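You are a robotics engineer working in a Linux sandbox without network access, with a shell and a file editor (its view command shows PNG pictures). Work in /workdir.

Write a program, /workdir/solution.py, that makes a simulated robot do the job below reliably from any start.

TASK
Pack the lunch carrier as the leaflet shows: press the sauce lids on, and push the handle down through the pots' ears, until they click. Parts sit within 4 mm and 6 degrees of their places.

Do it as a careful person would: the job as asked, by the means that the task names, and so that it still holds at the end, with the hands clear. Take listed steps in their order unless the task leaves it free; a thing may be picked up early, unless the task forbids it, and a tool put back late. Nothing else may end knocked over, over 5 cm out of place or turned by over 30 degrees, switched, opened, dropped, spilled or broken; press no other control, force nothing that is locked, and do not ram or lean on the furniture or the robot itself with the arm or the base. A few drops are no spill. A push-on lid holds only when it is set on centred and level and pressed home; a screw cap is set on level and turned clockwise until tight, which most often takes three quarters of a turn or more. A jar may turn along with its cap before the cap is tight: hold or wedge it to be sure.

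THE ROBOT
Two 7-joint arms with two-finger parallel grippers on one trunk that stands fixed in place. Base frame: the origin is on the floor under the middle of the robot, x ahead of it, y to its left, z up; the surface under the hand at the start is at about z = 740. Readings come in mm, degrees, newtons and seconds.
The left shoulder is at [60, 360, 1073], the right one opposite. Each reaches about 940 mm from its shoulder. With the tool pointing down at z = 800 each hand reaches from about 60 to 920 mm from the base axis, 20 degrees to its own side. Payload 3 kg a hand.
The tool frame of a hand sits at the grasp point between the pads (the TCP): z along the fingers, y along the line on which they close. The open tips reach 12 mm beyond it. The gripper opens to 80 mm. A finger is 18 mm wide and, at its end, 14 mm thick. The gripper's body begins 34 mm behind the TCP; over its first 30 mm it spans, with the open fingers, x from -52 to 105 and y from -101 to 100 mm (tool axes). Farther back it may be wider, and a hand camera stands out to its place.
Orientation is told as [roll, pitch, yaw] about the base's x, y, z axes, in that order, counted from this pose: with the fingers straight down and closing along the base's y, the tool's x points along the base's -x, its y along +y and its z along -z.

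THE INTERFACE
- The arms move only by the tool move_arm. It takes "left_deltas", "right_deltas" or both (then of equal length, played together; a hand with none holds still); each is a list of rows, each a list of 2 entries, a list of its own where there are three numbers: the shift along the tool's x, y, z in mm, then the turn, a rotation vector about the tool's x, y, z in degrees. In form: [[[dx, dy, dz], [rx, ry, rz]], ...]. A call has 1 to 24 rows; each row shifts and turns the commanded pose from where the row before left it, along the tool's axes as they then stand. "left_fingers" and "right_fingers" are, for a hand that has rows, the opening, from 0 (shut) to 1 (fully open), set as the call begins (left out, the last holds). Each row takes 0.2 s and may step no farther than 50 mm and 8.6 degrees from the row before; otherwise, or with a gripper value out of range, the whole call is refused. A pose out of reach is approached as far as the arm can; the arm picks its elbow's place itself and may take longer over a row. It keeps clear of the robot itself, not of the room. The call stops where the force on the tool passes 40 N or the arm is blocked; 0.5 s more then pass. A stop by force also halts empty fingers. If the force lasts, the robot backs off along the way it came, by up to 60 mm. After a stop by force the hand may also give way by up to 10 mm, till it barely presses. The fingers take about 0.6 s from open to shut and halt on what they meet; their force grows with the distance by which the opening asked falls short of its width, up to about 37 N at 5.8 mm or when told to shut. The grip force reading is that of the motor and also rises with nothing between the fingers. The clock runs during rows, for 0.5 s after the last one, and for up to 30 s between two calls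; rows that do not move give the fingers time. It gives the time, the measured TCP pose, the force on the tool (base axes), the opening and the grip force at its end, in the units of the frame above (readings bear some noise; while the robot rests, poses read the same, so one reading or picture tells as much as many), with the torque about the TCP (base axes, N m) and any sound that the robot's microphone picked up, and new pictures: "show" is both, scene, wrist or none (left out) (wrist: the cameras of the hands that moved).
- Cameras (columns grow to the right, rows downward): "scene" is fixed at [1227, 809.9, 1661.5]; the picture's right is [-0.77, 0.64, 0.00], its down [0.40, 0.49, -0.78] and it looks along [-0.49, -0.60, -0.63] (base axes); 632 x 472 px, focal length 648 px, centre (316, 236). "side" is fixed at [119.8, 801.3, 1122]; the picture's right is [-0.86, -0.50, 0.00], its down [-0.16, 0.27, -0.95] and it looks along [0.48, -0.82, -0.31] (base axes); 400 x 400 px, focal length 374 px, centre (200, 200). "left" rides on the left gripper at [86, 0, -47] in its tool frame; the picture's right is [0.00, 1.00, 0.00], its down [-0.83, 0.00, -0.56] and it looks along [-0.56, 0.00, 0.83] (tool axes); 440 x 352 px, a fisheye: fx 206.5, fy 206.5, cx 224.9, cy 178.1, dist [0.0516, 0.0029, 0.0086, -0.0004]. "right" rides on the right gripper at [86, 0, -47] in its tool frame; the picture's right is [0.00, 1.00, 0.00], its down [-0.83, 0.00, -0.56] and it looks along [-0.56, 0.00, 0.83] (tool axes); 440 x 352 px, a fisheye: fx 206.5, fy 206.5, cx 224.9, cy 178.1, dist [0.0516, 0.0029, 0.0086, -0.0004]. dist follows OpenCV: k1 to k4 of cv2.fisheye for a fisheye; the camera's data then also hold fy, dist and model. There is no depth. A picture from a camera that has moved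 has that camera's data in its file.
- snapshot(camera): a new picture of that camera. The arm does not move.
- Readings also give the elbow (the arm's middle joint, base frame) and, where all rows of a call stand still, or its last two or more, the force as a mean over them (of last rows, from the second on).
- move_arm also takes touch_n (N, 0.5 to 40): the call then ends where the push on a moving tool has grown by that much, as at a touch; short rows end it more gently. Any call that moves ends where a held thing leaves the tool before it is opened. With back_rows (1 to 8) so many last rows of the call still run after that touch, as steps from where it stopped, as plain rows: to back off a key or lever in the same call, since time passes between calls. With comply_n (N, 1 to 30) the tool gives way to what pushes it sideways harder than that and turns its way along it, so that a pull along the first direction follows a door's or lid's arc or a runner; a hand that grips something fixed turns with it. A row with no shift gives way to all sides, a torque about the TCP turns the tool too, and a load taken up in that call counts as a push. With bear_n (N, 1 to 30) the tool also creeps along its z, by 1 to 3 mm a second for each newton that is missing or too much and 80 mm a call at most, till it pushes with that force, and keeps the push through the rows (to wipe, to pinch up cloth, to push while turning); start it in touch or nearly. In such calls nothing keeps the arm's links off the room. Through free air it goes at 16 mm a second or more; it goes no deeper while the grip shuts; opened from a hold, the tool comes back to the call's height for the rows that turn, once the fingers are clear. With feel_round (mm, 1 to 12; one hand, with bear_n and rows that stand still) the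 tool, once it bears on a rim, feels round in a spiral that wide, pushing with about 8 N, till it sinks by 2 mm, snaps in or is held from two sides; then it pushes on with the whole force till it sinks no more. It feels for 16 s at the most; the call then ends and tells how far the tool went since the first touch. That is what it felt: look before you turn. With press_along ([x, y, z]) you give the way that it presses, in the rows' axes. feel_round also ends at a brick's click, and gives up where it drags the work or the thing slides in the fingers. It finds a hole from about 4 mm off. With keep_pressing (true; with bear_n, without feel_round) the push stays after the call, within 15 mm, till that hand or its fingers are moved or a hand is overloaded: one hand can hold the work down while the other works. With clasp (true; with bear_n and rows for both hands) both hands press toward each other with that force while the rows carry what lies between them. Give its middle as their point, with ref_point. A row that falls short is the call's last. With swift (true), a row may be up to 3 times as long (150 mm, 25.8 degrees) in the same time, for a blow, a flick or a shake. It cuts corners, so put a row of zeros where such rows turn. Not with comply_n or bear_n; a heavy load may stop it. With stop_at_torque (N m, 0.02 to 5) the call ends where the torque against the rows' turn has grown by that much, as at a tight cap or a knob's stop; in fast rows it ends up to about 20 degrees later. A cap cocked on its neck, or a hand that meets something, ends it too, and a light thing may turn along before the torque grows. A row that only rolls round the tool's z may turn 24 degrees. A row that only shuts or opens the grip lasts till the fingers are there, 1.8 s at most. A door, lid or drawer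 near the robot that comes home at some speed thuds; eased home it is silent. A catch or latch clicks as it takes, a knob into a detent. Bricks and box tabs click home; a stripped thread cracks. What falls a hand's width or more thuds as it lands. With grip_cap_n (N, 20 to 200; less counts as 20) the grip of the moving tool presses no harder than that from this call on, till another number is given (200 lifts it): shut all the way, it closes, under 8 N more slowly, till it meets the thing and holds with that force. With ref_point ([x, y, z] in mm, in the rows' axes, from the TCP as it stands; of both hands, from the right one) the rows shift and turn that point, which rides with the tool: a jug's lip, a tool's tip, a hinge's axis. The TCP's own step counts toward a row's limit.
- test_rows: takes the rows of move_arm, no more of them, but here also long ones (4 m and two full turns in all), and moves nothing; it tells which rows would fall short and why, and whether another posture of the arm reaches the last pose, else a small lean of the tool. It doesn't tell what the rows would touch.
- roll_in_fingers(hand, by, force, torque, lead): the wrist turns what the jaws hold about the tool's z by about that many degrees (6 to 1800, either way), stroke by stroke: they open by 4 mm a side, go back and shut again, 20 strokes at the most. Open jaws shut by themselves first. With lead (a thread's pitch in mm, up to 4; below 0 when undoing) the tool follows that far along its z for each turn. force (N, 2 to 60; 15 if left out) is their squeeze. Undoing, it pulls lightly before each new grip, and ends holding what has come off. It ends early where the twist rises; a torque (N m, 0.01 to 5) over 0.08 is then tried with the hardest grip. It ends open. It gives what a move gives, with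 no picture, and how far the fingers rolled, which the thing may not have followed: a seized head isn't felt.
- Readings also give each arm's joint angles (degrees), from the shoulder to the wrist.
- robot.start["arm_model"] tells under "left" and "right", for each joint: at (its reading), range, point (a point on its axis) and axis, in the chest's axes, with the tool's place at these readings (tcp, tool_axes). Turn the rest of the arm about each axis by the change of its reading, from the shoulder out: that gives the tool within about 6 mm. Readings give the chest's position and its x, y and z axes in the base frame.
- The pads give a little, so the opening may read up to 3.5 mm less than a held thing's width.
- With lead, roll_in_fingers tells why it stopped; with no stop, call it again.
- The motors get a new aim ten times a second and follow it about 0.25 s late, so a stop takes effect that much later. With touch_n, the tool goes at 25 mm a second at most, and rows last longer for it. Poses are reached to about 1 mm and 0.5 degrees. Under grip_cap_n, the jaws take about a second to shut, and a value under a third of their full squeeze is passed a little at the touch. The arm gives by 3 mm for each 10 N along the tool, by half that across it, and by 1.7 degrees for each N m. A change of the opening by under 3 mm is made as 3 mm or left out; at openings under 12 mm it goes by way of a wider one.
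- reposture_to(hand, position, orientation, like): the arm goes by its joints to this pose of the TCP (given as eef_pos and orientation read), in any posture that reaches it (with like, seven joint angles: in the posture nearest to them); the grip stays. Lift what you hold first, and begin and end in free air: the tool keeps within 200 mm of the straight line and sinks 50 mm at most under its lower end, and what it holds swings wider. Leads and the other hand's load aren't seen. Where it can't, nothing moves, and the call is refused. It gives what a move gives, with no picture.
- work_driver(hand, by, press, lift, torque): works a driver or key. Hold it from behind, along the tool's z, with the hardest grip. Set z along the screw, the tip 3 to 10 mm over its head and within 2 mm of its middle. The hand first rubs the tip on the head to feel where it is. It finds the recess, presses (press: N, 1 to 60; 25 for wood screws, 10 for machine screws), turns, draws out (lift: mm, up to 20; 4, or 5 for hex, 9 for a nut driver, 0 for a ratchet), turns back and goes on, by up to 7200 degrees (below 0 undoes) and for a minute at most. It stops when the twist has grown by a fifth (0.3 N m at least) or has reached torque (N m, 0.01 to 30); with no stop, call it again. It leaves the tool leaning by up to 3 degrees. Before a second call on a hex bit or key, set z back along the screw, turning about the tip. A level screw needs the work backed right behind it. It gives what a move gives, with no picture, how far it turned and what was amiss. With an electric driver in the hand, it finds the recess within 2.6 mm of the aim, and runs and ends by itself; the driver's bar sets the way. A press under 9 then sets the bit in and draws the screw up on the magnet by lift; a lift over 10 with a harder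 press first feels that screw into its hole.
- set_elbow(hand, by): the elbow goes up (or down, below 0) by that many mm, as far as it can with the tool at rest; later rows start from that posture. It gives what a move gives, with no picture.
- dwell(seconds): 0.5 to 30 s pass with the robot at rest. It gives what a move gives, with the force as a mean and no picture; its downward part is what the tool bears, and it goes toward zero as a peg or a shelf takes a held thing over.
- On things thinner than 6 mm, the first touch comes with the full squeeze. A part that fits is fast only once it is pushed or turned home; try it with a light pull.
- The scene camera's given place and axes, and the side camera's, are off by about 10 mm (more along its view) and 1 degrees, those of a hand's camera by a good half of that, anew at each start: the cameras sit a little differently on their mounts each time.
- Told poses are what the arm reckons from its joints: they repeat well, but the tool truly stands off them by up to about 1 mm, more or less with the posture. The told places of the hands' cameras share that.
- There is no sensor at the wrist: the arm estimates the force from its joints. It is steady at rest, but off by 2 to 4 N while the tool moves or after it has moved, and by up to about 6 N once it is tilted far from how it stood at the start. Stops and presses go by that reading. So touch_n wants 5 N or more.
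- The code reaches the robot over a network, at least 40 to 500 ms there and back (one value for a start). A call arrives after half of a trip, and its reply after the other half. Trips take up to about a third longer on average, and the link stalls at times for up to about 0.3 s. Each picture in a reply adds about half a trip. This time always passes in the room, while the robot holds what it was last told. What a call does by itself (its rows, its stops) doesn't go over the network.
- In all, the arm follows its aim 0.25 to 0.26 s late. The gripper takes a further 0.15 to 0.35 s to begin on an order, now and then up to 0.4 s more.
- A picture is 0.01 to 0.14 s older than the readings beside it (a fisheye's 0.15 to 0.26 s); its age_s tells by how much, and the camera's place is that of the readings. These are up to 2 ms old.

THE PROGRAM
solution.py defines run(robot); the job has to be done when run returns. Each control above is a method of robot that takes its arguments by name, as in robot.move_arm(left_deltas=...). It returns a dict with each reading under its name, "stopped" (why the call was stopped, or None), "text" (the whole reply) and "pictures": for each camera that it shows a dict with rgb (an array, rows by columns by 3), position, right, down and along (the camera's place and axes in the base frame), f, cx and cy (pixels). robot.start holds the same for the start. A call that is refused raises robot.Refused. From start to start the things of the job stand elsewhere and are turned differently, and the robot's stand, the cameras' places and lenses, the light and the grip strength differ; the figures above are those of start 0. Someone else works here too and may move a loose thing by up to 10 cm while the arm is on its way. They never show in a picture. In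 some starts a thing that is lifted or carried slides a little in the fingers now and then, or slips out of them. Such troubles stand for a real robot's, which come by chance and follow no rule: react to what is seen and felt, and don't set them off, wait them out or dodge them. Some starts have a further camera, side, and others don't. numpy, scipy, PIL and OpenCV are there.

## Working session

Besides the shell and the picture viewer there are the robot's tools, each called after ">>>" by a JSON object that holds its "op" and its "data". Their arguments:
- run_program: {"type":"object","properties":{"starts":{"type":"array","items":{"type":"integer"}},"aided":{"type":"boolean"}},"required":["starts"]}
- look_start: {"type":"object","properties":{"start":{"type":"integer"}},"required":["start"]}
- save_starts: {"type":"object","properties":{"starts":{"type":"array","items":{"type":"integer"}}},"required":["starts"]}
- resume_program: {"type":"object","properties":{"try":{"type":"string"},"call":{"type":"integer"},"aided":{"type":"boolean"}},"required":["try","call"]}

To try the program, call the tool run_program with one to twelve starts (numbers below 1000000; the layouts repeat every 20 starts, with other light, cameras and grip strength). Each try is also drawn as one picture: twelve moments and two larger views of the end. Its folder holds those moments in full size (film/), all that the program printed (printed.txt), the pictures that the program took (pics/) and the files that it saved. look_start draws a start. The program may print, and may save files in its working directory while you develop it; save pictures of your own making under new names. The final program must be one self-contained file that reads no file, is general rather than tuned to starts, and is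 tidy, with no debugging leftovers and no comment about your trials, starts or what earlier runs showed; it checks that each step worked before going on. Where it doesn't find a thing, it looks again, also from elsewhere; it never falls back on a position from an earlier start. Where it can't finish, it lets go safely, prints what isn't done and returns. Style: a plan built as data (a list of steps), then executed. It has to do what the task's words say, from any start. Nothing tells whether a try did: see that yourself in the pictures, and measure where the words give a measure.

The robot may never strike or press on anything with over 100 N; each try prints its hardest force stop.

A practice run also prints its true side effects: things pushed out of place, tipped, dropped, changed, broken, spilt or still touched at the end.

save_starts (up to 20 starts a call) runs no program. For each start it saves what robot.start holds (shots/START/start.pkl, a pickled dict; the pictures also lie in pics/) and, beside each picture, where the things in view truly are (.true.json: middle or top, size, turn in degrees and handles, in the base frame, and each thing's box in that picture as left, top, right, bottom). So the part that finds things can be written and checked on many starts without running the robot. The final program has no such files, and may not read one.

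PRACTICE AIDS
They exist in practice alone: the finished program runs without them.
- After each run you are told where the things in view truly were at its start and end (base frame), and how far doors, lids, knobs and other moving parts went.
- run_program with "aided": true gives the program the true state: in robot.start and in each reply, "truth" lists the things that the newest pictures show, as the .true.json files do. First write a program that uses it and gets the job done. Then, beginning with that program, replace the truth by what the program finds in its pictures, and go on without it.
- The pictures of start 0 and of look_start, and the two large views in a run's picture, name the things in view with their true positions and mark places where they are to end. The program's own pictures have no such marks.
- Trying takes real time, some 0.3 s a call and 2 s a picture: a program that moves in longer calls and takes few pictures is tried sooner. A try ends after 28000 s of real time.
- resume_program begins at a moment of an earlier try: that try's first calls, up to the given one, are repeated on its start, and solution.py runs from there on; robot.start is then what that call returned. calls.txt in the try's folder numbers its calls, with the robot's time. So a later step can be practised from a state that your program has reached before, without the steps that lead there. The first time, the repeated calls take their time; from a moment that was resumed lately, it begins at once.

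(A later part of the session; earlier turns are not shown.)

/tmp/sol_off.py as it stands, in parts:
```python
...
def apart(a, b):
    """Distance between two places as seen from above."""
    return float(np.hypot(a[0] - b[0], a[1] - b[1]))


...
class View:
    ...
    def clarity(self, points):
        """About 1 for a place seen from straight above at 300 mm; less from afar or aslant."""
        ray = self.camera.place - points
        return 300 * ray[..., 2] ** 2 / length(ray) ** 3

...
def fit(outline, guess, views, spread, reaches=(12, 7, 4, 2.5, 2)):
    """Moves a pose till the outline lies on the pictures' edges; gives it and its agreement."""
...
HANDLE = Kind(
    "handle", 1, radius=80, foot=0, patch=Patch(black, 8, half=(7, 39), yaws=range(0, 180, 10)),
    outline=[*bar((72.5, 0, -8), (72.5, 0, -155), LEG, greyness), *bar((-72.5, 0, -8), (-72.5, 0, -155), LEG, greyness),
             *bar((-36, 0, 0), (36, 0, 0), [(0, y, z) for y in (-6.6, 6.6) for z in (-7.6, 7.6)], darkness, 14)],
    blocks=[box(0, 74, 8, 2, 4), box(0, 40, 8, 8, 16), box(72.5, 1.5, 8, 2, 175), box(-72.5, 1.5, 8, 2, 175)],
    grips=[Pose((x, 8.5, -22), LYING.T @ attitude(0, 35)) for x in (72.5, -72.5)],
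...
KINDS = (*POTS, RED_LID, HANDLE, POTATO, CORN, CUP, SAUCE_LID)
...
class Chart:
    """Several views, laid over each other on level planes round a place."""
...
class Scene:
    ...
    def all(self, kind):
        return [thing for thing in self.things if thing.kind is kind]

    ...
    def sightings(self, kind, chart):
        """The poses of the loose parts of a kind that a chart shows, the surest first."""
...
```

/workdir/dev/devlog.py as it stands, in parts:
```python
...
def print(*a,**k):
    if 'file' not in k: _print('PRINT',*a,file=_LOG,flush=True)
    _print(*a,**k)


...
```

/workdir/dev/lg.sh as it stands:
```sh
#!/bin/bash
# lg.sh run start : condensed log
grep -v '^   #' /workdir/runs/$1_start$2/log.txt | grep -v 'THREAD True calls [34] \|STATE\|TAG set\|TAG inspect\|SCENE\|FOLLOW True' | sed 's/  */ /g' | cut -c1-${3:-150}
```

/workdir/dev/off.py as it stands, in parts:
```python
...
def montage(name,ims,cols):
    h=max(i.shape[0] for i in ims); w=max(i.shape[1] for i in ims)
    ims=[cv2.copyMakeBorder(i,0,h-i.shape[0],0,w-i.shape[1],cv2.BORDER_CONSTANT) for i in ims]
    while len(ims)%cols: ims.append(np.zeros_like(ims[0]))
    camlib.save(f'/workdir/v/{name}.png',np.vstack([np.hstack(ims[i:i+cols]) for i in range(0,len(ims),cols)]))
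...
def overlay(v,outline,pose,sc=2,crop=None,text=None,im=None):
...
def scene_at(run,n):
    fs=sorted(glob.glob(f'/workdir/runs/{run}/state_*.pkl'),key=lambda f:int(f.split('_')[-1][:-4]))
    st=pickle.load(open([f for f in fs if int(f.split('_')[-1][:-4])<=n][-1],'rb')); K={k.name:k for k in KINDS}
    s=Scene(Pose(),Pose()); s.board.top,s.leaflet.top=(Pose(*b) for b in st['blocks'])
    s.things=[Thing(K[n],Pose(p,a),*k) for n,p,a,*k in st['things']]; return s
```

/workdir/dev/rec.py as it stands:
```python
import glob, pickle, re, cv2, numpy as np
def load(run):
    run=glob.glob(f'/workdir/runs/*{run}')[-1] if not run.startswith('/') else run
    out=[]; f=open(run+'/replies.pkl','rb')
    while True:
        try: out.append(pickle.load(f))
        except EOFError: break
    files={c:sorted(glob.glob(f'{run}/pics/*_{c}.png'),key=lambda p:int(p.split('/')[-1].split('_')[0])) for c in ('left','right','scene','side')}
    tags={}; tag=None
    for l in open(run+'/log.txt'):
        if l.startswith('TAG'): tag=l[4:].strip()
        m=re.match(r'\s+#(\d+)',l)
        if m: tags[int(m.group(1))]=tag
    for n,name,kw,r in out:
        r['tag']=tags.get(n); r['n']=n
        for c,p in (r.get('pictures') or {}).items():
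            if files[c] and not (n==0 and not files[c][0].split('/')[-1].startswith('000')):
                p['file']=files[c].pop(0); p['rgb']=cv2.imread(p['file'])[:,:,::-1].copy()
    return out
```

View /workdir/runs/022_start310/film.png

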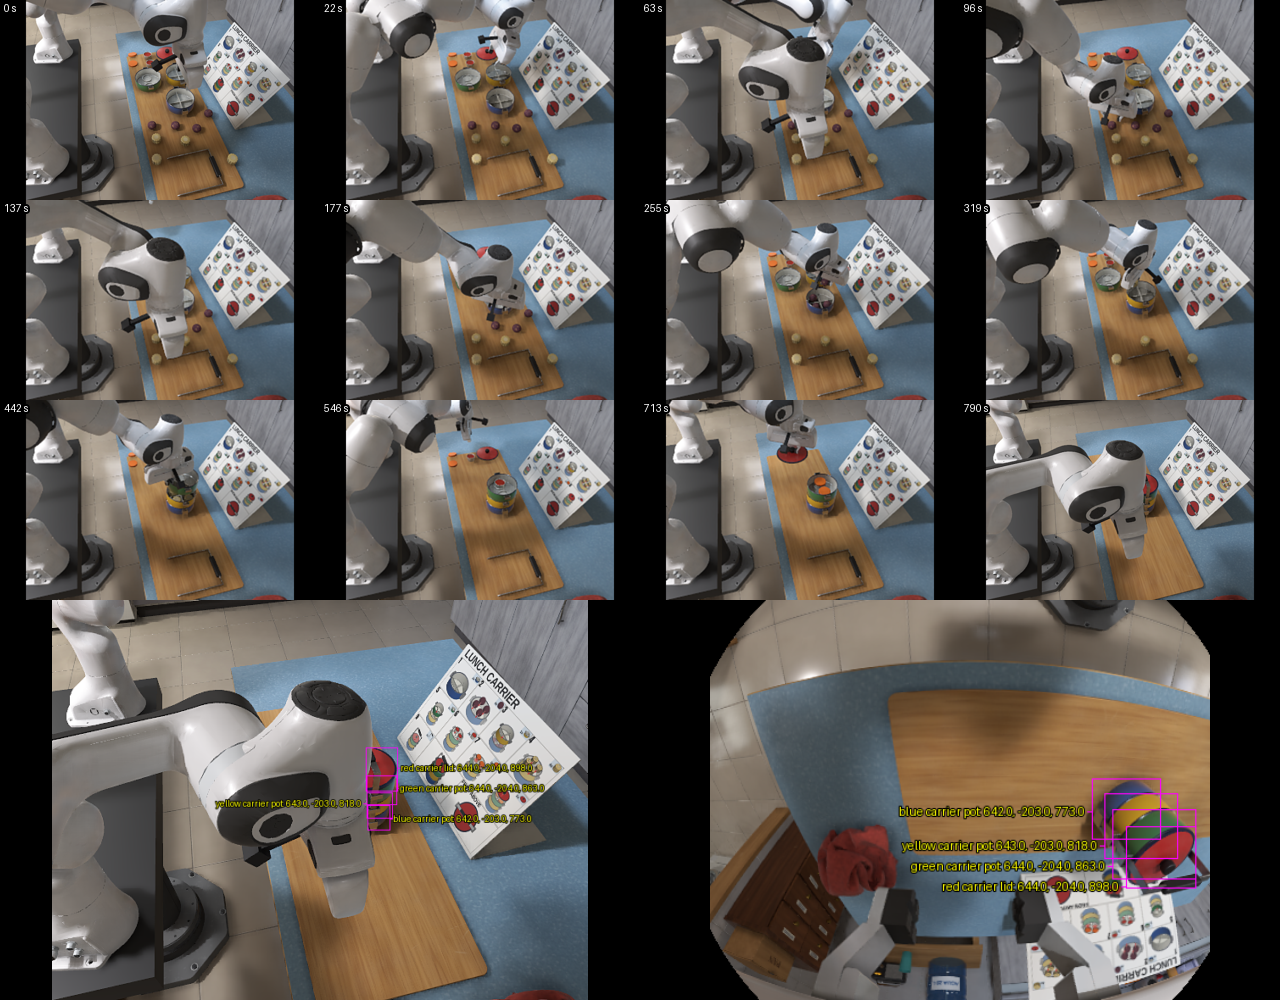

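```bash
cd /workdir/dev; L=/workdir/runs/022_start310/log.txt; n=$(grep -n 'CHECK sauce lid err \[-0.2' $L | cut -d: -f1); sed -n "$((n-12)),$((n+22))p" $L | cut -c1-260; python3 - <<'E'
import rec
R=rec.load('022_start310')
last=None
for n,name,kw,r in R:
    if r.get('heard'): print(n,r['tag'],r['heard'])
    if n>315:
        for t in r.get('truth') or []:
            if 'cup lid' in t['name'] and t['centre'][2]>860 and t['centre'][1]<-200:
                s=(t['centre'],t['tilt'])
                if s!=last: print(n,t)
                last=s
E
```

```text
FOLLOW True green pot[ 641.7 -201.4  838.1]y91.5t0.1 moved [ 0.1 -0.2] 0.0 agree 0.70 | true-est [ 0.2  0.4 -0.1] tilt 0 yaw -1.5
   #329 r t635 n2   [643.3, -231.8, 928.7] [-0.1, 0.3, 91.2] F [0.4, -0.9, 0.5] g 49.6 18.7
   #330 r t636 n2   [643.6, -231.9, 903.9] [-0.1, 0.3, 91.2] F [-0.1, -0.2, 0.2] g 49.6 18.8
   #331 r t639 n9  {'touch_n': 7} [643.7, -232.0, 883.3] [-0.1, 0.3, 91.2] F [-0.8, -0.4, 2.5] g 49.6 19.1
LOWER short -0.3 end [ 643.1 -232.4  867.5]y91.5t0.1 is [ 643.7 -232.1  869.7]y91.3t0.1
THREAD True calls 3 is [ 643.7 -232.1  869.7]y91.3t0.1
   #332 r t641 n5  {'fingers': 0.68} [643.8, -232.0, 883.4] [0.4, 0.2, 91.2] F [0.0, 0.5, 2.0] g 54.5 0.1
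   #333 r t643 n7   [643.6, -231.8, 928.1] [0.4, 0.2, 91.2] F [-0.2, 0.1, -0.2] g 54.5 0.1
TAG inspect sauce lid
   #334 r t645 n6   [643.5, -165.4, 966.8] [0.2, 17.8, 90.1] F [-0.4, -0.6, 0.1] g 54.5 0.0
   #335 r t646 n1  {'show': 'wrist'} [643.5, -165.2, 966.7] [0.2, 17.8, 90.1] F [-0.6, -0.9, 0.1] g 54.5 0.0
FOLLOW True green pot[ 641.5 -201.1  838.1]y90.0t0.1 moved [-0.2  0.2] -1.5 agree 0.83 | true-est [ 0.5  0.1 -0.1] tilt 0 yaw 0.0
CHECK sauce lid err [-0.2 -2.2  0. ]y-0.0t0.0 agree 0.85 shift [-0.7 -1.1] | true-est [ 1.2 -0.7  2. ] tilt 6
   #336 r t648 n6  {'fingers': 0.0} [644.1, -232.6, 932.4] [-0.2, -0.3, 90.0] F [0.2, 0.0, 1.1] g 14.7 0.0
   #337 r t650 n6   [643.9, -232.1, 895.4] [-0.2, -0.3, 90.1] F [-2.1, 0.4, 1.5] g 0.0 25.6
TAG press
   #338 r t652 n9  {'bear_n': 24} [644.3, -231.5, 889.7] [-0.3, -0.4, 90.1] F [-5.2, -1.3, 24.4] g 0.0 25.9
   #339 r t653 n4  {'bear_n': 6} [644.5, -231.9, 891.0] [-0.2, -0.3, 90.1] F [-1.1, 1.4, 5.7] g 0.0 26.4
PRESS False z 891.0
   #340 r t657 n14  {'bear_n': 8} [645.2, -232.1, 888.1] [-0.1, 0.1, 90.1] F [-0.1, -0.3, 7.3] g 0.0 25.9 heard: snap
TAG press
   #341 r t659 n9  {'bear_n': 24} [645.7, -231.7, 887.6] [-0.4, 0.1, 90.1] F [-3.5, -1.0, 25.0] g 0.0 26.1
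   #342 r t661 n4  {'bear_n': 6} [644.5, -232.1, 888.2] [-0.1, 0.0, 90.2] F [1.1, 0.3, 6.0] g 0.0 25.5
PRESS True z 888.2
   #343 r t663 n7   [643.8, -232.2, 935.1] [-0.1, 0.0, 90.1] F [0.1, 0.0, 0.2] g 0.0 26.2
STATE 343
TAG take left cost 6 red lid[678.6 192.9 747.5]y-0.0t0.1 pick [678.7 192.9 773.5]rpy[ -0.  -0. -60.] put [517.  -4. 774.]rpy[  0.   0. -90.]
   #344 r t666 n15   [480.6, -520.0, 1039.8] [0.0, 0.3, -0.1] F [0.2, 1.0, 1.0] g 0.0 25.5
   #345 l t670 n14  {'fingers': 0.43} [678.9, 191.7, 902.3] [-0.1, 0.0, -59.9] F [1.7, -0.4, -0.7] g 34.4 0.0
   #346 l t671 n1  {'show': 'wrist'} [678.5, 192.2, 902.4] [-0.1, 0.0, -59.9] F [1.4, -0.1, -1.0] g 34.4 0.0
   #347 l t673 n6   [679.8, 193.2, 812.6] [-0.1, 0.0, -59.9] F [1.6, -0.5, 0.5] g 34.4 0.2
   #348 l t674 n1  {'show': 'wrist'} [679.8, 193.2, 812.9] [-0.1, 0.0, -59.9] F [1.7, -0.6, 0.5] g 34.4 0.1
   #349 l t674 n1   [680.7, 192.5, 793.0] [-0.1, 0.0, -59.9] F [1.5, -0.5, 0.8] g 34.4 0.0
   #350 l t677 n8  {'touch_n': 7} [680.2, 193.1, 772.4] [-0.1, 0.0, -59.9] F [1.2, 0.5, 0.7] g 34.4 0.1
   #351 l t679 n5  {'grip_cap_n': 200, 'fingers': 0.0} [680.3, 193.1, 772.7] [-0.3, 0.0, -59.9] F [1.5, 0.7, 1.9] g 23.7 33.3
261 set sauce cup thud
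316 press snap
329 {'name': 'sauce cup lid', 'centre': [644.0, -233.0, 922.0], 'size': [51.0, 51.0, 9.0], 'yaw': 74.0, 'tilt': 0, 'foot_top_z': [917.0, 927.0]}
330 {'name': 'sauce cup lid', 'centre': [644.0, -233.0, 897.0], 'size': [51.0, 51.0, 9.0], 'yaw': 74.0, 'tilt': 0, 'foot_top_z': [892.0, 902.0]}
331 {'name': 'sauce cup lid', 'centre': [644.0, -233.0, 876.0], 'size': [51.0, 51.0, 9.0], 'yaw': 74.0, 'tilt': 0, 'foot_top_z': [872.0, 881.0]}
332 {'name': 'sauce cup lid', 'centre': [645.0, -233.0, 874.0], 'size': [51.0, 51.0, 9.0], 'yaw': 74.0, 'tilt': 6, 'foot_top_z': [867.0, 881.0]}
338 {'name': 'sauce cup lid', 'centre': [646.0, -232.0, 873.0], 'size': [51.0, 51.0, 9.0], 'yaw': 74.0, 'tilt': 6, 'foot_top_z': [866.0, 880.0]}
339 {'name': 'sauce cup lid', 'centre': [646.0, -232.0, 874.0], 'size': [51.0, 51.0, 9.0], 'yaw': 74.0, 'tilt': 6, 'foot_top_z': [867.0, 881.0]}
340 press snap
340 {'name': 'sauce cup lid', 'centre': [644.0, -233.0, 872.0], 'size': [51.0, 51.0, 9.0], 'yaw': 74.0, 'tilt': 0, 'foot_top_z': [867.0, 876.0]}
341 {'name': 'sauce cup lid', 'centre': [645.0, -233.0, 871.0], 'size': [51.0, 51.0, 9.0], 'yaw': 74.0, 'tilt': 0, 'foot_top_z': [867.0, 876.0]}
342 {'name': 'sauce cup lid', 'centre': [644.0, -233.0, 872.0], 'size': [51.0, 51.0, 9.0], 'yaw': 74.0, 'tilt': 0, 'foot_top_z': [867.0, 876.0]}
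398 press snap
398 {'name': 'sauce cup lid', 'centre': [645.0, -237.0, 872.0], 'size': [51.0, 51.0, 9.0], 'yaw': 74.0, 'tilt': 0, 'foot_top_z': [867.0, 877.0]}
399 {'name': 'sauce cup lid', 'centre': [645.0, -236.0, 872.0], 'size': [51.0, 51.0, 9.0], 'yaw': 74.0, 'tilt': 0, 'foot_top_z': [867.0, 876.0]}
```

```bash
cd /workdir/dev; cat x_st.py; for s in 301 302 303 304 306 308 310 311 313 314 315 319; do echo "== $s: $(grep -h '^PRESS' /workdir/runs/022_start$s/log.txt | awk '{printf "%s%s ", substr($2,1,1), $4}') nudges $(grep -c NUDGED /workdir/runs/022_start$s/log.txt) $(grep -h 'heard' /workdir/runs/022_start$s/log.txt | sed 's/.*heard: //' | tr '\n' ' ') $(grep -h THREAD /workdir/runs/022_start$s/log.txt | grep -v 'True calls [34] ' | cut -c1-22 | tr '\n' ';')"; done; grep -c 'Warn\|Trace' /workdir/runs/022_start*/printed.txt
```

```text
import re,glob,numpy as np
num=r'-?\d+\.?\d*'
rows=[]
for f in sorted(glob.glob('/workdir/runs/017*/log.txt')):
    fol=None; hand=None; hold=None; last=None
    for l in open(f):
        if l.startswith('   #'): last=l.split()[1]
        if l.startswith('TAG take'): hand=l.split()[2][0]
        m=re.search(r'true-est \[([^\]]*)\]',l)
        te=np.array(list(map(float,re.findall(num,m.group(1)))))[:2] if m else None
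        if l.startswith('HOLD'): hold=te
        if l.startswith('FOLLOW True'):
            fol=te; yaw=float(re.search(r'\]y('+num+')',l).group(1))
        if l.startswith('CHECK') and ('pot ' in l or 'red lid' in l) and te is not None and fol is not None:
            e=np.array(list(map(float,re.findall(num,re.search(r'err \[([^\]]*)\]',l).group(1)))))[:2]
            a=np.radians(yaw); e=np.array([[np.cos(a),-np.sin(a)],[np.sin(a),np.cos(a)]])@e
            true=e+te-fol
            rows.append((e,true))
            print(f[-11:-8],l.split()[1][:3],hand,last,'meas',np.round(e,1),'true',np.round(true,1),'| holder',fol,'hold',hold,'insp',te)
e,t=np.array(rows).transpose(1,0,2); print(np.sqrt((t**2).mean(0)),np.sqrt(((t-e)**2).mean(0)),t.mean(0),e.mean(0))
== 301: T887.8 T887.8 T945.7  nudges 0 snap snap snap  
== 302: T887.1 T887.5 T946.6  nudges 0 snap snap snap  
== 303: T886.8 T886.9 T944.7  nudges 0 snap snap snap  
== 304: T887.2 T887.3 T945.1  nudges 0 snap snap snap  
== 306: T886.0 T886.2 T945.7  nudges 0 snap snap snap  
== 308: T887.4 T887.3 F946.9 T947.6  nudges 1 snap snap snap  
== 310: T886.8 F891.0 T888.2 F946.7 T947.1  nudges 1 thud stopped in row 12 (right hand): the held thing left the tool; the commanded pose is now the measured one snap snap snap  
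== 311: T887.4 T887.3 T945.5  nudges 1 snap snap snap  THREAD True calls 8 is;
== 313: T887.1 T886.9 T945.6  nudges 0 snap snap snap  
== 314: T886.8 T886.9 F945.4 F945.0 F945.5 T945.8  nudges 2 snap snap snap  
== 315: T886.9 T886.8 T945.4  nudges 0 snap snap snap  
== 319: T886.6 T886.4 T945.6  nudges 0 snap snap snap  
/workdir/runs/022_start301/printed.txt:0
/workdir/runs/022_start302/printed.txt:0
/workdir/runs/022_start303/printed.txt:0
/workdir/runs/022_start304/printed.txt:0
/workdir/runs/022_start306/printed.txt:0
/workdir/runs/022_start308/printed.txt:0
/workdir/runs/022_start310/printed.txt:0
/workdir/runs/022_start311/printed.txt:0
/workdir/runs/022_start313/printed.txt:0
/workdir/runs/022_start314/printed.txt:0
/workdir/runs/022_start315/printed.txt:0
/workdir/runs/022_start319/printed.txt:0
```

```bash
cd /workdir/dev; sed -i 's#runs/017\*#runs/022*#' x_st.py; python3 x_st.py; cat > x_end.py <<'E'
# x_end.py run : end state of every try, from the last truth seen of each thing
import sys,glob,numpy as np,rec,pickle
for run in sorted(glob.glob(f'/workdir/runs/{sys.argv[1]}*')):
    f=open(run+'/replies.pkl','rb'); R=[]
    while True:
        try: R.append(pickle.load(f))
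        except EOFError: break
    last={}
    for n,name,kw,r in R:
        T=r.get('truth') or []
        for nm in {t['name'] for t in T}: last[nm]=(n,[t for t in T if t['name']==nm])
    print(run[-3:],len(R),[(nm[:9],n,[(t['centre'],t['tilt'],t['yaw']) for t in T]) for nm,(n,T) in last.items() if 'handle' in nm or 'blue' in nm or 'red' in nm])
E
python3 x_end.py 022
```

```text
301 yel r r meas [-0.3  0. ] true [-0.4  0. ] | holder [-0.7  0.6] hold [-1.   0.5] insp [-0.8  0.6]
301 gre r r meas [ 0.3 -1.2] true [ 0.7 -1.3] | holder [-1.3  0.9] hold [-0.4  0.2] insp [-0.9  0.8]
301 red l l meas [ 0.8 -0.4] true [ 0.2 -1.3] | holder [-0.4  0.7] hold [-0.6  0.5] insp [-1.  -0.2]
302 yel r r meas [-0.2  0.4] true [1.  0.1] | holder [-1.   0.8] hold [0.4 1.3] insp [0.2 0.5]
302 gre r r meas [-0.3 -0.5] true [-0.3 -0.8] | holder [-0.4  0.8] hold [-0.2  0.4] insp [-0.4  0.5]
302 red l l meas [ 0.6 -0.2] true [0.7 0.3] | holder [-0.8 -0. ] hold [-0.9  0.6] insp [-0.7  0.5]
303 yel r r meas [-1.2  0.2] true [-1.6  0. ] | holder [0.6 1. ] hold [-0.7  1.1] insp [0.2 0.8]
303 gre r r meas [-0.6 -0.7] true [-0.6 -1. ] | holder [0.2 0.6] hold [0.  0.3] insp [0.2 0.3]
303 red l l meas [ 0.2 -0.9] true [ 0.3 -1.8] | holder [0.5 0.2] hold [ 0.3 -0.3] insp [ 0.6 -0.7]
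304 yel r r meas [0.4 0.3] true [0.8 1. ] | holder [-0.3  0.1] hold [-0.3  0.6] insp [0.1 0.8]
304 gre r r meas [ 0.2 -0.7] true [ 0.5 -1. ] | holder [-0.4 -0.2] hold [-0.3 -1. ] insp [-0.1 -0.5]
304 red l l meas [0.  1.4] true [0.3 1.8] | holder [-0.7 -0.4] hold [0.2 0.3] insp [-0.4  0. ]
306 yel r r meas [-1.3 -0.4] true [-1.5 -1. ] | holder [1.1 1.1] hold [-0.8  0.1] insp [0.9 0.5]
306 gre r r meas [-0.1 -0.9] true [-0.4 -0.5] | holder [0.3 0.6] hold [-0.2  0.1] insp [-0.  1.]
306 red l l meas [ 0.3 -0. ] true [-0.2 -1.1] | holder [0.3 2. ] hold [-0.6  0.8] insp [-0.2  0.9]
308 yel r r meas [-0.6  0.7] true [-0.4  1.1] | holder [-0.6  0.3] hold [-0.7  0.9] insp [-0.4  0.7]
308 gre r r meas [0.3 1.4] true [1.1 0. ] | holder [-1.3  1. ] hold [-0.5 -1. ] insp [-0.5 -0.4]
308 red r r meas [-1.3  0.2] true [-1.7 -0.1] | holder [0.1 0.8] hold [-0.   0.1] insp [-0.3  0.5]
310 yel r r meas [-0.4  0.4] true [ 0.7 -0. ] | holder [-0.3  0. ] hold [ 0.2 -0.7] insp [ 0.8 -0.4]
310 gre r r meas [0.1 0.5] true [ 0.9 -0.7] | holder [-0.1  0.2] hold [-0.2 -1.8] insp [ 0.7 -1. ]
310 red r r meas [ 0.4 -0.2] true [-0.4 -0.5] | holder [ 0.7 -0.2] hold [0.8 0. ] insp [-0.1 -0.5]
311 yel r r meas [-0.7 -0.4] true [-0.4 -1. ] | holder [-0.4  0.1] hold [-0.1  0.3] insp [-0.1 -0.5]
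311 gre r r meas [-0.  -1.4] true [ 0.2 -1.7] | holder [-0.8 -0.5] hold [-0.2 -1.7] insp [-0.6 -0.8]
311 red r r meas [ 0.1 -0.3] true [ 1.  -0.3] | holder [-0.8 -0.3] hold [-0.3 -0.4] insp [ 0.1 -0.3]
313 yel r r meas [-0.7  0.9] true [-0.4  1.2] | holder [-1.2  1.6] hold [-0.9  2. ] insp [-0.9  1.9]
313 gre r r meas [ 0.1 -1. ] true [ 1.2 -0.4] | holder [-0.8  0.2] hold [-0. -1.] insp [0.3 0.8]
313 red l l meas [-0.2 -1.1] true [-0.  -1.1] | holder [-0.6  1.3] hold [-0.2  0.5] insp [-0.4  1.3]
314 yel l l meas [1.8 0.9] true [2.6 1.5] | holder [-0.6  0.3] hold [1.7 1. ] insp [0.2 0.9]
314 yel l l meas [ 0.8 -0.6] true [ 1.6 -0.9] | holder [-0.6  0.3] hold [1.7 1. ] insp [ 0.2 -0. ]
314 gre r r meas [-0.3 -0.3] true [-0.2  0.5] | holder [ 0.6 -0.3] hold [-0.   0.5] insp [0.7 0.5]
314 red l l meas [ 0.4 -0.4] true [ 0.9 -1.3] | holder [0.3 1.4] hold [0.2 0.4] insp [0.8 0.5]
315 yel r r meas [-1.1  0.5] true [-1.4  0. ] | holder [0.6 1.1] hold [-1.1  0.9] insp [0.3 0.6]
315 gre r r meas [-0.   0.1] true [-0.5 -0.5] | holder [1.1 0.6] hold [-0.8  0.5] insp [0.6 0. ]
315 red l l meas [ 0.4 -0.3] true [-0.1 -0.9] | holder [ 0.3 -0.1] hold [-0.3 -0.3] insp [-0.2 -0.7]
319 yel r r meas [-0.7  0. ] true [-0.3 -0.1] | holder [0.7 0.2] hold [0.3 0.3] insp [1.1 0.1]
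319 gre r r meas [0.2 0.3] true [0.1 1.1] | holder [ 0.4 -0.6] hold [-0.1  0.2] insp [0.3 0.2]
319 red r r meas [1.2 1. ] true [1.6 1.5] | holder [-0.3 -0.3] hold [0.3 0.5] insp [0.1 0.2]
[0.93390447 0.95896362] [0.54376068 0.59796954] [ 0.15075825 -0.24909602] [-0.03843094 -0.07342035]
301 333 [('red carri', 332, [([643.0, -100.0, 898.0], 0, 150.0)]), ('blue carr', 332, [([641.0, -100.0, 773.0], 0, -90.0)])]
302 340 [('red carri', 339, [([681.0, -47.0, 898.0], 0, 74.0)]), ('blue carr', 339, [([679.0, -46.0, 773.0], 0, 177.0)])]
303 335 [('red carri', 334, [([641.0, -101.0, 898.0], 0, 133.0)]), ('blue carr', 334, [([640.0, -100.0, 773.0], 0, -90.0)])]
304 334 [('red carri', 333, [([642.0, -148.0, 898.0], 0, -73.0)]), ('blue carr', 333, [([641.0, -149.0, 773.0], 0, -90.0)])]
306 336 [('red carri', 335, [([642.0, -151.0, 898.0], 0, -138.0)]), ('blue carr', 335, [([641.0, -150.0, 773.0], 0, -90.0)])]
308 403 [('red carri', 402, [([645.0, -270.0, 898.0], 0, -107.0)]), ('blue carr', 402, [([643.0, -269.0, 773.0], 0, -89.0)])]
310 405 [('red carri', 404, [([644.0, -204.0, 898.0], 0, 104.0)]), ('blue carr', 404, [([642.0, -203.0, 773.0], 0, -90.0)])]
311 361 [('red carri', 360, [([643.0, -200.0, 898.0], 0, -176.0)]), ('blue carr', 360, [([641.0, -200.0, 773.0], 0, -90.0)])]
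313 384 [('red carri', 383, [([643.0, -151.0, 898.0], 0, -28.0)]), ('blue carr', 383, [([641.0, -150.0, 773.0], 0, -90.0)])]
314 366 [('red carri', 365, [([585.0, -47.0, 898.0], 0, 89.0)]), ('blue carr', 365, [([586.0, -46.0, 773.0], 0, -178.0)])]
315 338 [('red carri', 337, [([640.0, -50.0, 898.0], 0, -56.0)]), ('blue carr', 337, [([640.0, -50.0, 773.0], 0, -90.0)])]
319 347 [('red carri', 346, [([644.0, -248.0, 898.0], 0, -42.0)]), ('blue carr', 346, [([641.0, -249.0, 773.0], 0, -90.0)])]
```

```bash
cd /workdir/dev; ./lg.sh 022 308 170 | sed -n 1,70p | grep -v '^HOLD\|^LOWER'; echo; ./lg.sh 022 313 170 | grep -A3 -B3 PRINT; ./lg.sh 022 313 170 | grep 'CHECK potato'; ./lg.sh 022 314 170 | grep -A2 -B2 'nudge'
```

```text
TAG begin
TAG take right cost 29 potato[ 629.7 -465.8 747.8]y-0.0t0.0 pick [ 624.7 -465.8 772.3]rpy[ 0. -7. -0.] put [ 665.1 -291.4 777.1]rpy[ -0. -7. -45.]
TOOK True potato[ 629.4 -465.3 747.9]y-0.0t0.0 | true-est [ 1.6 0.3 25.7] tilt 0
CHECK potato err [1.5 0.7 0. ]y-0.0t0.0 agree 0.86 shift [-0.1 0.3] | true-est [ 1.2 -1.1 0. ] tilt 0
TAG take right cost 35 potato[ 697.4 -478.8 748. ]y-0.0t0.0 pick [ 697.4 -473.8 772.5]rpy[ 0. 7. 90.] put [ 618.7 -291.1 777.2]rpy[ 0. 7. 45.]
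TOOK True potato[ 698.1 -479.2 747.9]y90.0t0.0 | true-est [-1.1 0.2 24.7] tilt 1
CHECK potato err [-1.5 -1.2 -0. ]y0.0t0.0 agree 0.88 shift [ 0.2 -0. ] | true-est [ 0.1 0.9 -0.1] tilt 0
TAG take right cost 37 potato[ 530.5 -238.8 747.8]y-0.0t0.0 pick [ 526.2 -241.3 772.3]rpy[-0. -7. 30.] put [ 665.3 -244.8 777.1]rpy[ 0. -7. 45.]
PRINT a potato into each quarter of the blue pot: the fingers missed the potato
TAG survey potato
TAG take right cost 34 potato[ 493.2 -299.4 747.9]y-0.0t0.0 pick [ 488.9 -301.9 772.4]rpy[-0. -7. 30.] put [ 665.4 -244.6 777.1]rpy[ 0. -7. 45.]
TOOK True potato[ 492.1 -299.6 747.9]y30.0t0.0 | true-est [-0.1 0.6 25.7] tilt 1
CHECK potato err [-2.1 0.3 -0. ]y0.0t0.0 agree 0.77 shift [ 0.1 -0.5] | true-est [0.1 0.1 0. ] tilt 0
TAG take right cost 56 potato[ 783.7 -578.2 739.9]y0.0t0.0 pick [ 778.9 -579.5 764.4]rpy[ 0. -7. 15.] put [ 618.2 -245.2 777.2]rpy[ 0. -7. 135.]
TOOK True potato[ 783.8 -578.1 739.8]y15.0t0.0 | true-est [ 1.2 1.1 24.8] tilt 1
CHECK potato err [-1.7 -2.8 -0. ]y0.0t0.0 agree 0.84 shift [ 0.5 -0.9] | true-est [ 0. 0. -0.1] tilt 0
TAG nudge right cost 127 potato[ 611.9 -241. 752.7]y135.5t0.1 pick [ 615.6 -244.5 783.7]rpy[ 0. -7. 135.] put [ 618.4 -246.2 783.7]rpy[ 0. -7. 135.]
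NUDGED
CHECK potato err [0.2 0.1 0. ]y-0.0t0.0 agree 0.90 shift [ 0.6 -0.8] | true-est [-0.8 -0.1 -0.1] tilt 0
TAG take right cost 3 yellow pot[683.8 -92.7 747.8]y90.0t0.0 pick [ 630.6 -128.2 789.9]rpy[ 0. -0. 124.] put [ 589.2 -305.5 835.2]rpy[ 0. -0. 124.]
TOOK True yellow pot[684. -94.7 747.9]y90.2t0.0 | true-est [-1. 0.7 25.1] tilt 0 yaw -0.2
CHECK yellow pot err [-0.7 -0.6 0. ]y-0.5t0.0 agree 0.87 shift [ 0.8 -0.9] | true-est [-0.4 0.7 -0.1] tilt 0 yaw 0.0
TAG take right cost 28 corn slice[ 490.2 -393.7 748. ]y-0.0t0.0 pick [ 485.9 -396.2 775. ]rpy[ 0. -7. 30.] put [ 618.9 -245.3 824.7]rpy[ 0. -7. 135.]
TOOK True corn slice[ 490.8 -395.6 748.1]y30.0t0.0 | true-est [ 0.2 0.6 23.9] tilt 0
CHECK corn slice err [0.1 0.6 0. ]y-0.0t0.0 agree 0.86 shift [ 1. -1.] | true-est [0.1 1.1 0.3] tilt 0
TAG take right cost 32 corn slice[ 562.4 -395.3 748. ]y-0.0t0.0 pick [ 558.9 -398.8 775. ]rpy[ 0. -7. 45.] put [ 666. -245.5 824.6]rpy[ 0. -7. 45.]
TOOK True corn slice[ 563.1 -395.2 748. ]y45.0t0.0 | true-est [-0.1 0.2 25. ] tilt 0
CHECK corn slice err [ 0.9 -1.2 -0. ]y-0.0t0.0 agree 0.86 shift [ 0.7 -1.1] | true-est [0.4 0.7 0.4] tilt 0
TAG take right cost 34 corn slice[ 472.8 -503.9 748. ]y-0.0t0.0 pick [ 477.8 -503.9 775. ]rpy[0. 7. 0.] put [ 619.4 -292.5 824.7]rpy[ 0. 7. 46.]
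TOOK True corn slice[ 472.8 -504.7 748. ]y-0.0t0.0 | true-est [ 0.2 -0.3 24. ] tilt 0
CHECK corn slice err [-0.8 -0.8 0. ]y-0.0t0.0 agree 0.87 shift [ 0.6 -1. ] | true-est [0.6 0.5 0.3] tilt 0
TAG take right cost 69 corn slice[563.6 36. 748.1]y-0.0t0.0 pick [561.1 40.3 775.1]rpy[ -0. 7. 120.] put [ 666.1 -291.9 824.6]rpy[ 0. 7. 135.]
TOOK False corn slice[555.3 44. 748.2]y120.0t0.0 | true-est [ 59.7 -285. 49.8] tilt 0
PRINT a corn slice into each quarter of the yellow pot: no hand can get at a corn slice
TAG survey corn slice
TAG take right cost 42 corn slice[ 726.9 -393.2 748. ]y-0.0t0.0 pick [ 723.4 -389.7 775. ]rpy[ -0. 7. 135.] put [ 666.4 -292.8 824.6]rpy[ 0. 7. 135.]
TOOK True corn slice[ 727.2 -392.8 748. ]y135.0t0.0 | true-est [-0.2 -0.2 25. ] tilt 0
CHECK corn slice err [-0.1 1. 0. ]y-0.0t0.0 agree 0.87 shift [ 1. -0.9] | true-est [-0. 0.8 0.4] tilt 0
TAG take right cost 2 green pot[522.8 -94.9 747.8]y-90.0t0.0 pick [460.1 -82.5 789.8]rpy[-0. -0. 79.] put [ 580.7 -257.9 880.3]rpy[ 0. 0. 80.]
TOOK True green pot[523.6 -94.7 747.5]y89.2t0.1 | true-est [-0.6 -1.3 25.5] tilt 0 yaw -0.2
CHECK green pot err [ 1.4 -0.3 -0. ]y-0.3t0.0 agree 0.84 shift [ 0.9 -0.5] | true-est [-0.5 -0.4 -0.1] tilt 0 yaw 0.5
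TAG take right cost 14 sauce cup[560. 40.3 748. ]y-0.0t0.0 pick [557.8 36.4 778. ]rpy[-0. -5. 60.] put [ 643.3 -245.1 872.7]rpy[ 0. -5. 90.]
TOOK True sauce cup[560.1 40.8 747.5]y60.0t0.1 | true-est [-0.1 0.2 25.5] tilt 0
CHECK sauce cup err [-0.3 -0.1 -0. ]y-0.0t0.0 agree 0.86 shift [ 0.8 -0.4] | true-est [0.4 0. 0.3] tilt 0
TAG take right cost 15 sauce cup[559.5 115.7 748. ]y-0.0t0.0 pick [555.1 116.8 778. ]rpy[ 0. 10. 165.] put [ 643.7 -296.3 872.6]rpy[ 0. 10. 91.]
TOOK True sauce cup[559.8 115.7 747.7]y165.0t0.0 | true-est [-0.8 -0.7 25.3] tilt 0

LOWER short 0.3 end [ 642.1 -122. 842.5]y89.2t0.1 is [ 642.5 -121.4 842.8]y89.3t0.2
CHECK sauce cup err [-0.6 0.1 0. ]y0.0t0.0 agree 0.71 shift [-0.3 0.8] | true-est [ 0. -0.1 0.5] tilt 0
TAG take left cost 22 sauce cup[563.5 284.1 745.4]y-0.8t17.1 pick [560.6 291.8 774.6]rpy[-16. 2. 15.] put [ 642.1 -176.8 872.4]rpy[ -0. -5. -90.]
PRINT a sauce cup into each ring of the green pot: the sauce cup can't be made out from near
TAG survey sauce cup
TAG take left cost 18 sauce cup[593.3 357.9 739.9]y-0.0t0.0 pick [589.4 360.1 769.9]rpy[ -0. -5. -30.] put [ 642.2 -177.3 872.4]rpy[ -0. -5. -90.]
TOOK True sauce cup[593.3 357.9 739.6]y-30.0t0.1 | true-est [-0.3 0.1 25.4] tilt 0
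--
TAG press
PRESS True z 886.9
TAG take left cost 17 red lid[771.9 207.8 744.8]y0.0t4.8 pick [774.1 207.9 770.8]rpy[ -5. -0. -90.] put [ 642.2 -151.2 909. ]rpy[ -0. 0. -90.]
PRINT the red lid onto the green pot: the left hand did not arrive: stopped in row 6 (left hand): the held thing left the tool; the commanded pose is now the measured one
TAG survey red lid
TAG take left cost 16 red lid[773.8 207.2 744.9]y0.0t4.6 pick [775.9 207.3 770.8]rpy[ -5. -0. -90.] put [ 642.6 -150.9 909. ]rpy[ -0. 0. -91.]
TOOK True red lid[773.2 207.5 744.9]y-90.0t6.1 | true-est [ 0.2 0.6 26.7] tilt 6
--
LOWER short -0.5 end [ 642.2 -150.1 944.4]y89.5t0.1 is [ 640.8 -150. 944.1]y89.8t0.2
TAG press
PRESS True z 945.6
PRINT The lunch carrier is packed.
cpu 26.1
CHECK potato err [ 1. 1.4 -0. ]y0.0t0.0 agree 0.83 shift [ 0.1 -0.2] | true-est [-1.2 1.5 0.1] tilt 0
CHECK potato err [-0.3 -1.9 0. ]y0.0t0.0 agree 0.87 shift [-0.3 0. ] | true-est [0.6 0.9 0.2] tilt 0
CHECK potato err [ 0.5 -0.5 -0. ]y-0.0t0.0 agree 0.85 shift [-0.7 -0.2] | true-est [-0.6 0.5 0.1] tilt 0
CHECK potato err [-0.3 1.5 0. ]y-0.0t0.0 agree 0.77 shift [-0.3 -0. ] | true-est [-0.9 1.9 2.2] tilt 130
LOWER short 0.2 end [585.5 -46.3 792.9]y2.0t0.1 is [585.1 -46.9 793.1]y1.8t0.1
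CHECK yellow pot err [1.8 0.8 0. ]y0.2t0.0 agree 0.85 shift [-0.3 -1.3] | true-est [0.2 0.9 0.1] tilt 0 yaw -0.3
TAG nudge left cost 2 yellow pot[586.9 -45.9 792.9]y2.3t0.1 pick [532.2 -12.5 834.8]rpy[ 0. 0. -121.] put [530.6 -13.1 834.8]rpy[ 0. 0. -122.]
NUDGED
CHECK yellow pot err [ 0.8 -0.6 -0. ]y-0.5t0.0 agree 0.89 shift [-0.4 -1.1] | true-est [ 0.2 -0. 0.1] tilt 0 yaw 0.5
--
LOWER short 1.8 end [615.8 -45.8 867.4]y2.0t0.1 is [616. -45.5 871.7]y1.9t0.1
CHECK sauce lid err [-3.5 -1.8 -0. ]y-0.0t0.0 agree 0.83 shift [-0.9 -1.6] | true-est [0.8 0.3 2.1] tilt 10
TAG nudge left cost 50 sauce lid[618.2 -44.3 867.4]y2.5t0.1 pick [618.2 -44.3 880.2]rpy[-0. -0. 3.] put [614.8 -46.2 880.2]rpy[-0. -0. 3.]
NUDGED
CHECK sauce lid err [ 0.9 -0. 0. ]y-0.0t0.0 agree 0.79 shift [-0.8 -1.7] | true-est [0.6 0.5 0.1] tilt 0
```

```bash
cd /workdir/dev; grep -n 'SCENE' /workdir/runs/022_start308/log.txt | cut -c1-900; grep -n 'TAG survey\|TAG take' /workdir/runs/022_start308/log.txt | cut -c1-80 | head -14; ls /workdir/runs/022_start308/ | tr '\n' ' '
```

```text
40:SCENE blue pot[ 641.6 -267.9  748.1]y-90.0t0.1 yellow pot[683.3 -92.9 748. ]y-90.0t0.1 green pot[522.3 -94.2 747.8]y-90.0t0.1 red lid[730.5 157.8 747.6]y0.0t0.2 handle[ 683.6 -603.4  756. ]y90.4t90.0 potato[ 697.7 -479.3  747.9]y0.0t0.0 potato[ 530.5 -238.8  747.8]y-0.0t0.0 potato[ 629.7 -465.8  747.8]y-0.0t0.0 potato[ 783.3 -578.1  739.9]y-0.0t0.0 corn slice[ 562.1 -394.3  747.7]y-0.0t0.0 corn slice[ 490.3 -394.7  747.8]y-0.0t0.0 corn slice[ 726.8 -391.8  747.8]y-0.0t0.0 corn slice[ 472.2 -503.5  748. ]y0.0t0.0 sauce cup[558.8  41.3 747.8]y0.0t0.0 sauce cup[557.5 116.8 747.9]y0.0t0.0 sauce lid[475.2 178.6 743.1]y0.4t10.4 sauce lid[482.8  86.  747.6]y0.0t0.0 seats [array([-6.5, -6. ,  8.9, -0.5, -0.3,  0.1]), array([ 1.9, -4.4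, 11.3, -0.2, -0.1, -0.1])]
125:SCENE yellow pot[683.8 -92.7 747.8]y90.0t0.0 green pot[522.6 -93.9 747.8]y-90.0t0.0 red lid[730.9 158.1 747.6]y0.0t0.2 handle[ 683.9 -603.5  756. ]y90.4t90.0 potato[ 493.2 -299.4  747.9]y-0.0t0.0 potato[ 783.7 -578.2  739.9]y0.0t0.0 corn slice[ 562.5 -394.3  747.9]y-0.0t0.0 corn slice[ 490.8 -394.7  747.9]y-0.0t0.0 corn slice[ 726.3 -392.6  748.1]y0.0t0.0 corn slice[ 472.5 -503.4  748. ]y-0.0t0.0 sauce cup[559.   41.8 748. ]y-0.0t0.0 sauce cup[558.  116.9 748. ]y0.0t0.0 sauce lid[475.4 179.1 742.9]y0.5t10.0 sauce lid[482.7  86.2 747.6]y0.0t0.0
336:SCENE green pot[522.8 -94.9 747.8]y-90.0t0.0 red lid[731.2 157.2 747.5]y0.0t0.1 handle[ 684.4 -604.2  756. ]y90.5t90.0 corn slice[ 726.9 -393.2  748. ]y-0.0t0.0 sauce cup[559.2  40.8 747.9]y-0.0t0.0 sauce cup[558.2 115.8 748. ]y0.0t0.0 sauce lid[475.9 178.  743. ]y0.5t10.4 sauce lid[483.2  85.1 747.6]y-0.0t0.0
42:TAG take right cost 29 potato[ 629.7 -465.8  747.8]y-0.0t0.0 pick [ 624.7 -46
71:TAG take right cost 35 potato[ 697.4 -478.8  748. ]y-0.0t0.0 pick [ 697.4 -47
99:TAG take right cost 37 potato[ 530.5 -238.8  747.8]y-0.0t0.0 pick [ 526.2 -24
110:TAG survey potato
127:TAG take right cost 34 potato[ 493.2 -299.4  747.9]y-0.0t0.0 pick [ 488.9 -3
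156:TAG take right cost 56 potato[ 783.7 -578.2  739.9]y0.0t0.0 pick [ 778.9 -57
199:TAG take right cost 3 yellow pot[683.8 -92.7 747.8]y90.0t0.0 pick [ 630.6 -1
226:TAG take right cost 28 corn slice[ 490.2 -393.7  748. ]y-0.0t0.0 pick [ 485.
255:TAG take right cost 32 corn slice[ 562.4 -395.3  748. ]y-0.0t0.0 pick [ 558.
283:TAG take right cost 34 corn slice[ 472.8 -503.9  748. ]y-0.0t0.0 pick [ 477.
311:TAG take right cost 69 corn slice[563.6  36.  748.1]y-0.0t0.0 pick [561.1  4
321:TAG survey corn slice
338:TAG take right cost 42 corn slice[ 726.9 -393.2  748. ]y-0.0t0.0 pick [ 723.
367:TAG take right cost 2 green pot[522.8 -94.9 747.8]y-90.0t0.0 pick [460.1 -82
calls.txt film film.png log.txt pics printed.txt replies.pkl solution.py state_113.pkl state_140.pkl state_157.pkl state_175.pkl state_192.pkl state_209.pkl state_213.pkl state_228.pkl state_246.pkl state_263.pkl state_280.pkl state_297.pkl state_319.pkl state_341.pkl state_355.pkl state_373.pkl state_38.pkl state_56.pkl state_73.pkl state_95.pkl 
```

```bash
cd /workdir/dev; cat > x_fs.py <<'E'
# all sightings in close-in views, marking those that don't match a true thing of the kind
from off import *
import re
NM={'blue pot':'blue','yellow pot':'yellow','green pot':'green','red lid':'red','potato':'potato','corn slice':'corn','sauce cup':'chilli','sauce lid':'cup lid'}
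ims=[]
for run in sorted(sum([glob.glob(f'/workdir/runs/{a}*') for a in sys.argv[1:]],[])):
    run=run.split('/')[-1]; V=load(run); prev=None
    for n in sorted(V):
        v=V[n]
        if v.tag.startswith('take') and v.tag!=prev and v.truth:
            s=scene_at(run,n)
            m=re.search(r'cost \d+ ([a-z ]+)\[([^\]]+)\]',v.tag); p=np.array(m.group(2).split(),float)
            ch=Chart([v],p,(140,140)); found=[]
            for k in KINDS:
                if all(t.packed for t in s.all(k)) : continue
                for pose in s.sightings(k,ch):
                    a=fit(k.outline,pose,[v],(.1,.1,0,0,0,0),(2,))[1]
                    if k is HANDLE: ok=apart(pose.place,s.all(k)[0].pose.place)<20
                    else: ok=any(NM[k.name] in t['name'] and apart(t['centre'],pose.place)<10 for t in v.truth)
                    found.append((k,pose,a,ok))
            for k,pose,a,ok in found:
                if not ok:
                    print(run[-3:],n,k.name,pose.place,round(a,2),'clarity',round(v.clarity(pose.place),2),'near:',[(q.name,round(b,2)) for q,o,b,_ in found if o is not pose and apart(o.place,pose.place)<25],[t['name'] for t in v.truth if apart(t['centre'],pose.place)<40],flush=True)
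                    ims.append(overlay(v,k.outline,pose,3,240,f'{run[-3:]} {k.name} {a:.2f}'))
        prev=v.tag
if ims: montage('a'+sys.argv[1],ims[:24],6)
E
(python3 x_fs.py 022 > /tmp/f1.txt 2>&1 & python3 x_fs.py 017 > /tmp/f2.txt 2>&1; wait); cat /tmp/f1.txt /tmp/f2.txt
```

```text
304 309 handle [ 744.26 -622.86  756.  ] 0.46 clarity 0.41 near: [] []
306 41 corn slice [ 526.95 -283.15  747.98] 0.55 clarity 0.39 near: [('corn slice', np.float64(0.81))] ['corn cob slice', 'corn cob slice']
306 111 corn slice [625.4  127.09 747.96] 0.56 clarity 0.46 near: [] ['chilli sauce cup']
308 142 corn slice [563.08  36.72 748.15] 0.68 clarity 0.35 near: [('sauce cup', np.float64(0.78))] ['chilli sauce cup']
311 41 handle [ 678.46 -535.29  756.  ] 0.7 clarity 0.75 near: [] []
313 359 handle [ 745.13 -625.61  756.  ] 0.5 clarity 0.42 near: [] []
314 58 corn slice [ 510.96 -176.51  747.99] 0.48 clarity 0.62 near: [] ['corn cob slice']
319 322 handle [ 745.01 -722.43  756.  ] 0.43 clarity 0.41 near: [] []
204 131 corn slice [561.86 154.7  748.11] 0.63 clarity 0.41 near: [('sauce cup', np.float64(0.82))] ['chilli sauce cup']
205 109 corn slice [563.37 155.69 748.09] 0.81 clarity 0.35 near: [] ['chilli sauce cup']
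205 131 corn slice [801.46  42.48 740.05] 0.51 clarity 0.43 near: [] []
209 80 corn slice [ 548.35 -160.94  748.06] 0.64 clarity 0.49 near: [] ['corn cob slice']
215 92 handle [ 679.55 -384.51  756.  ] 0.82 clarity 1.01 near: [] []
```

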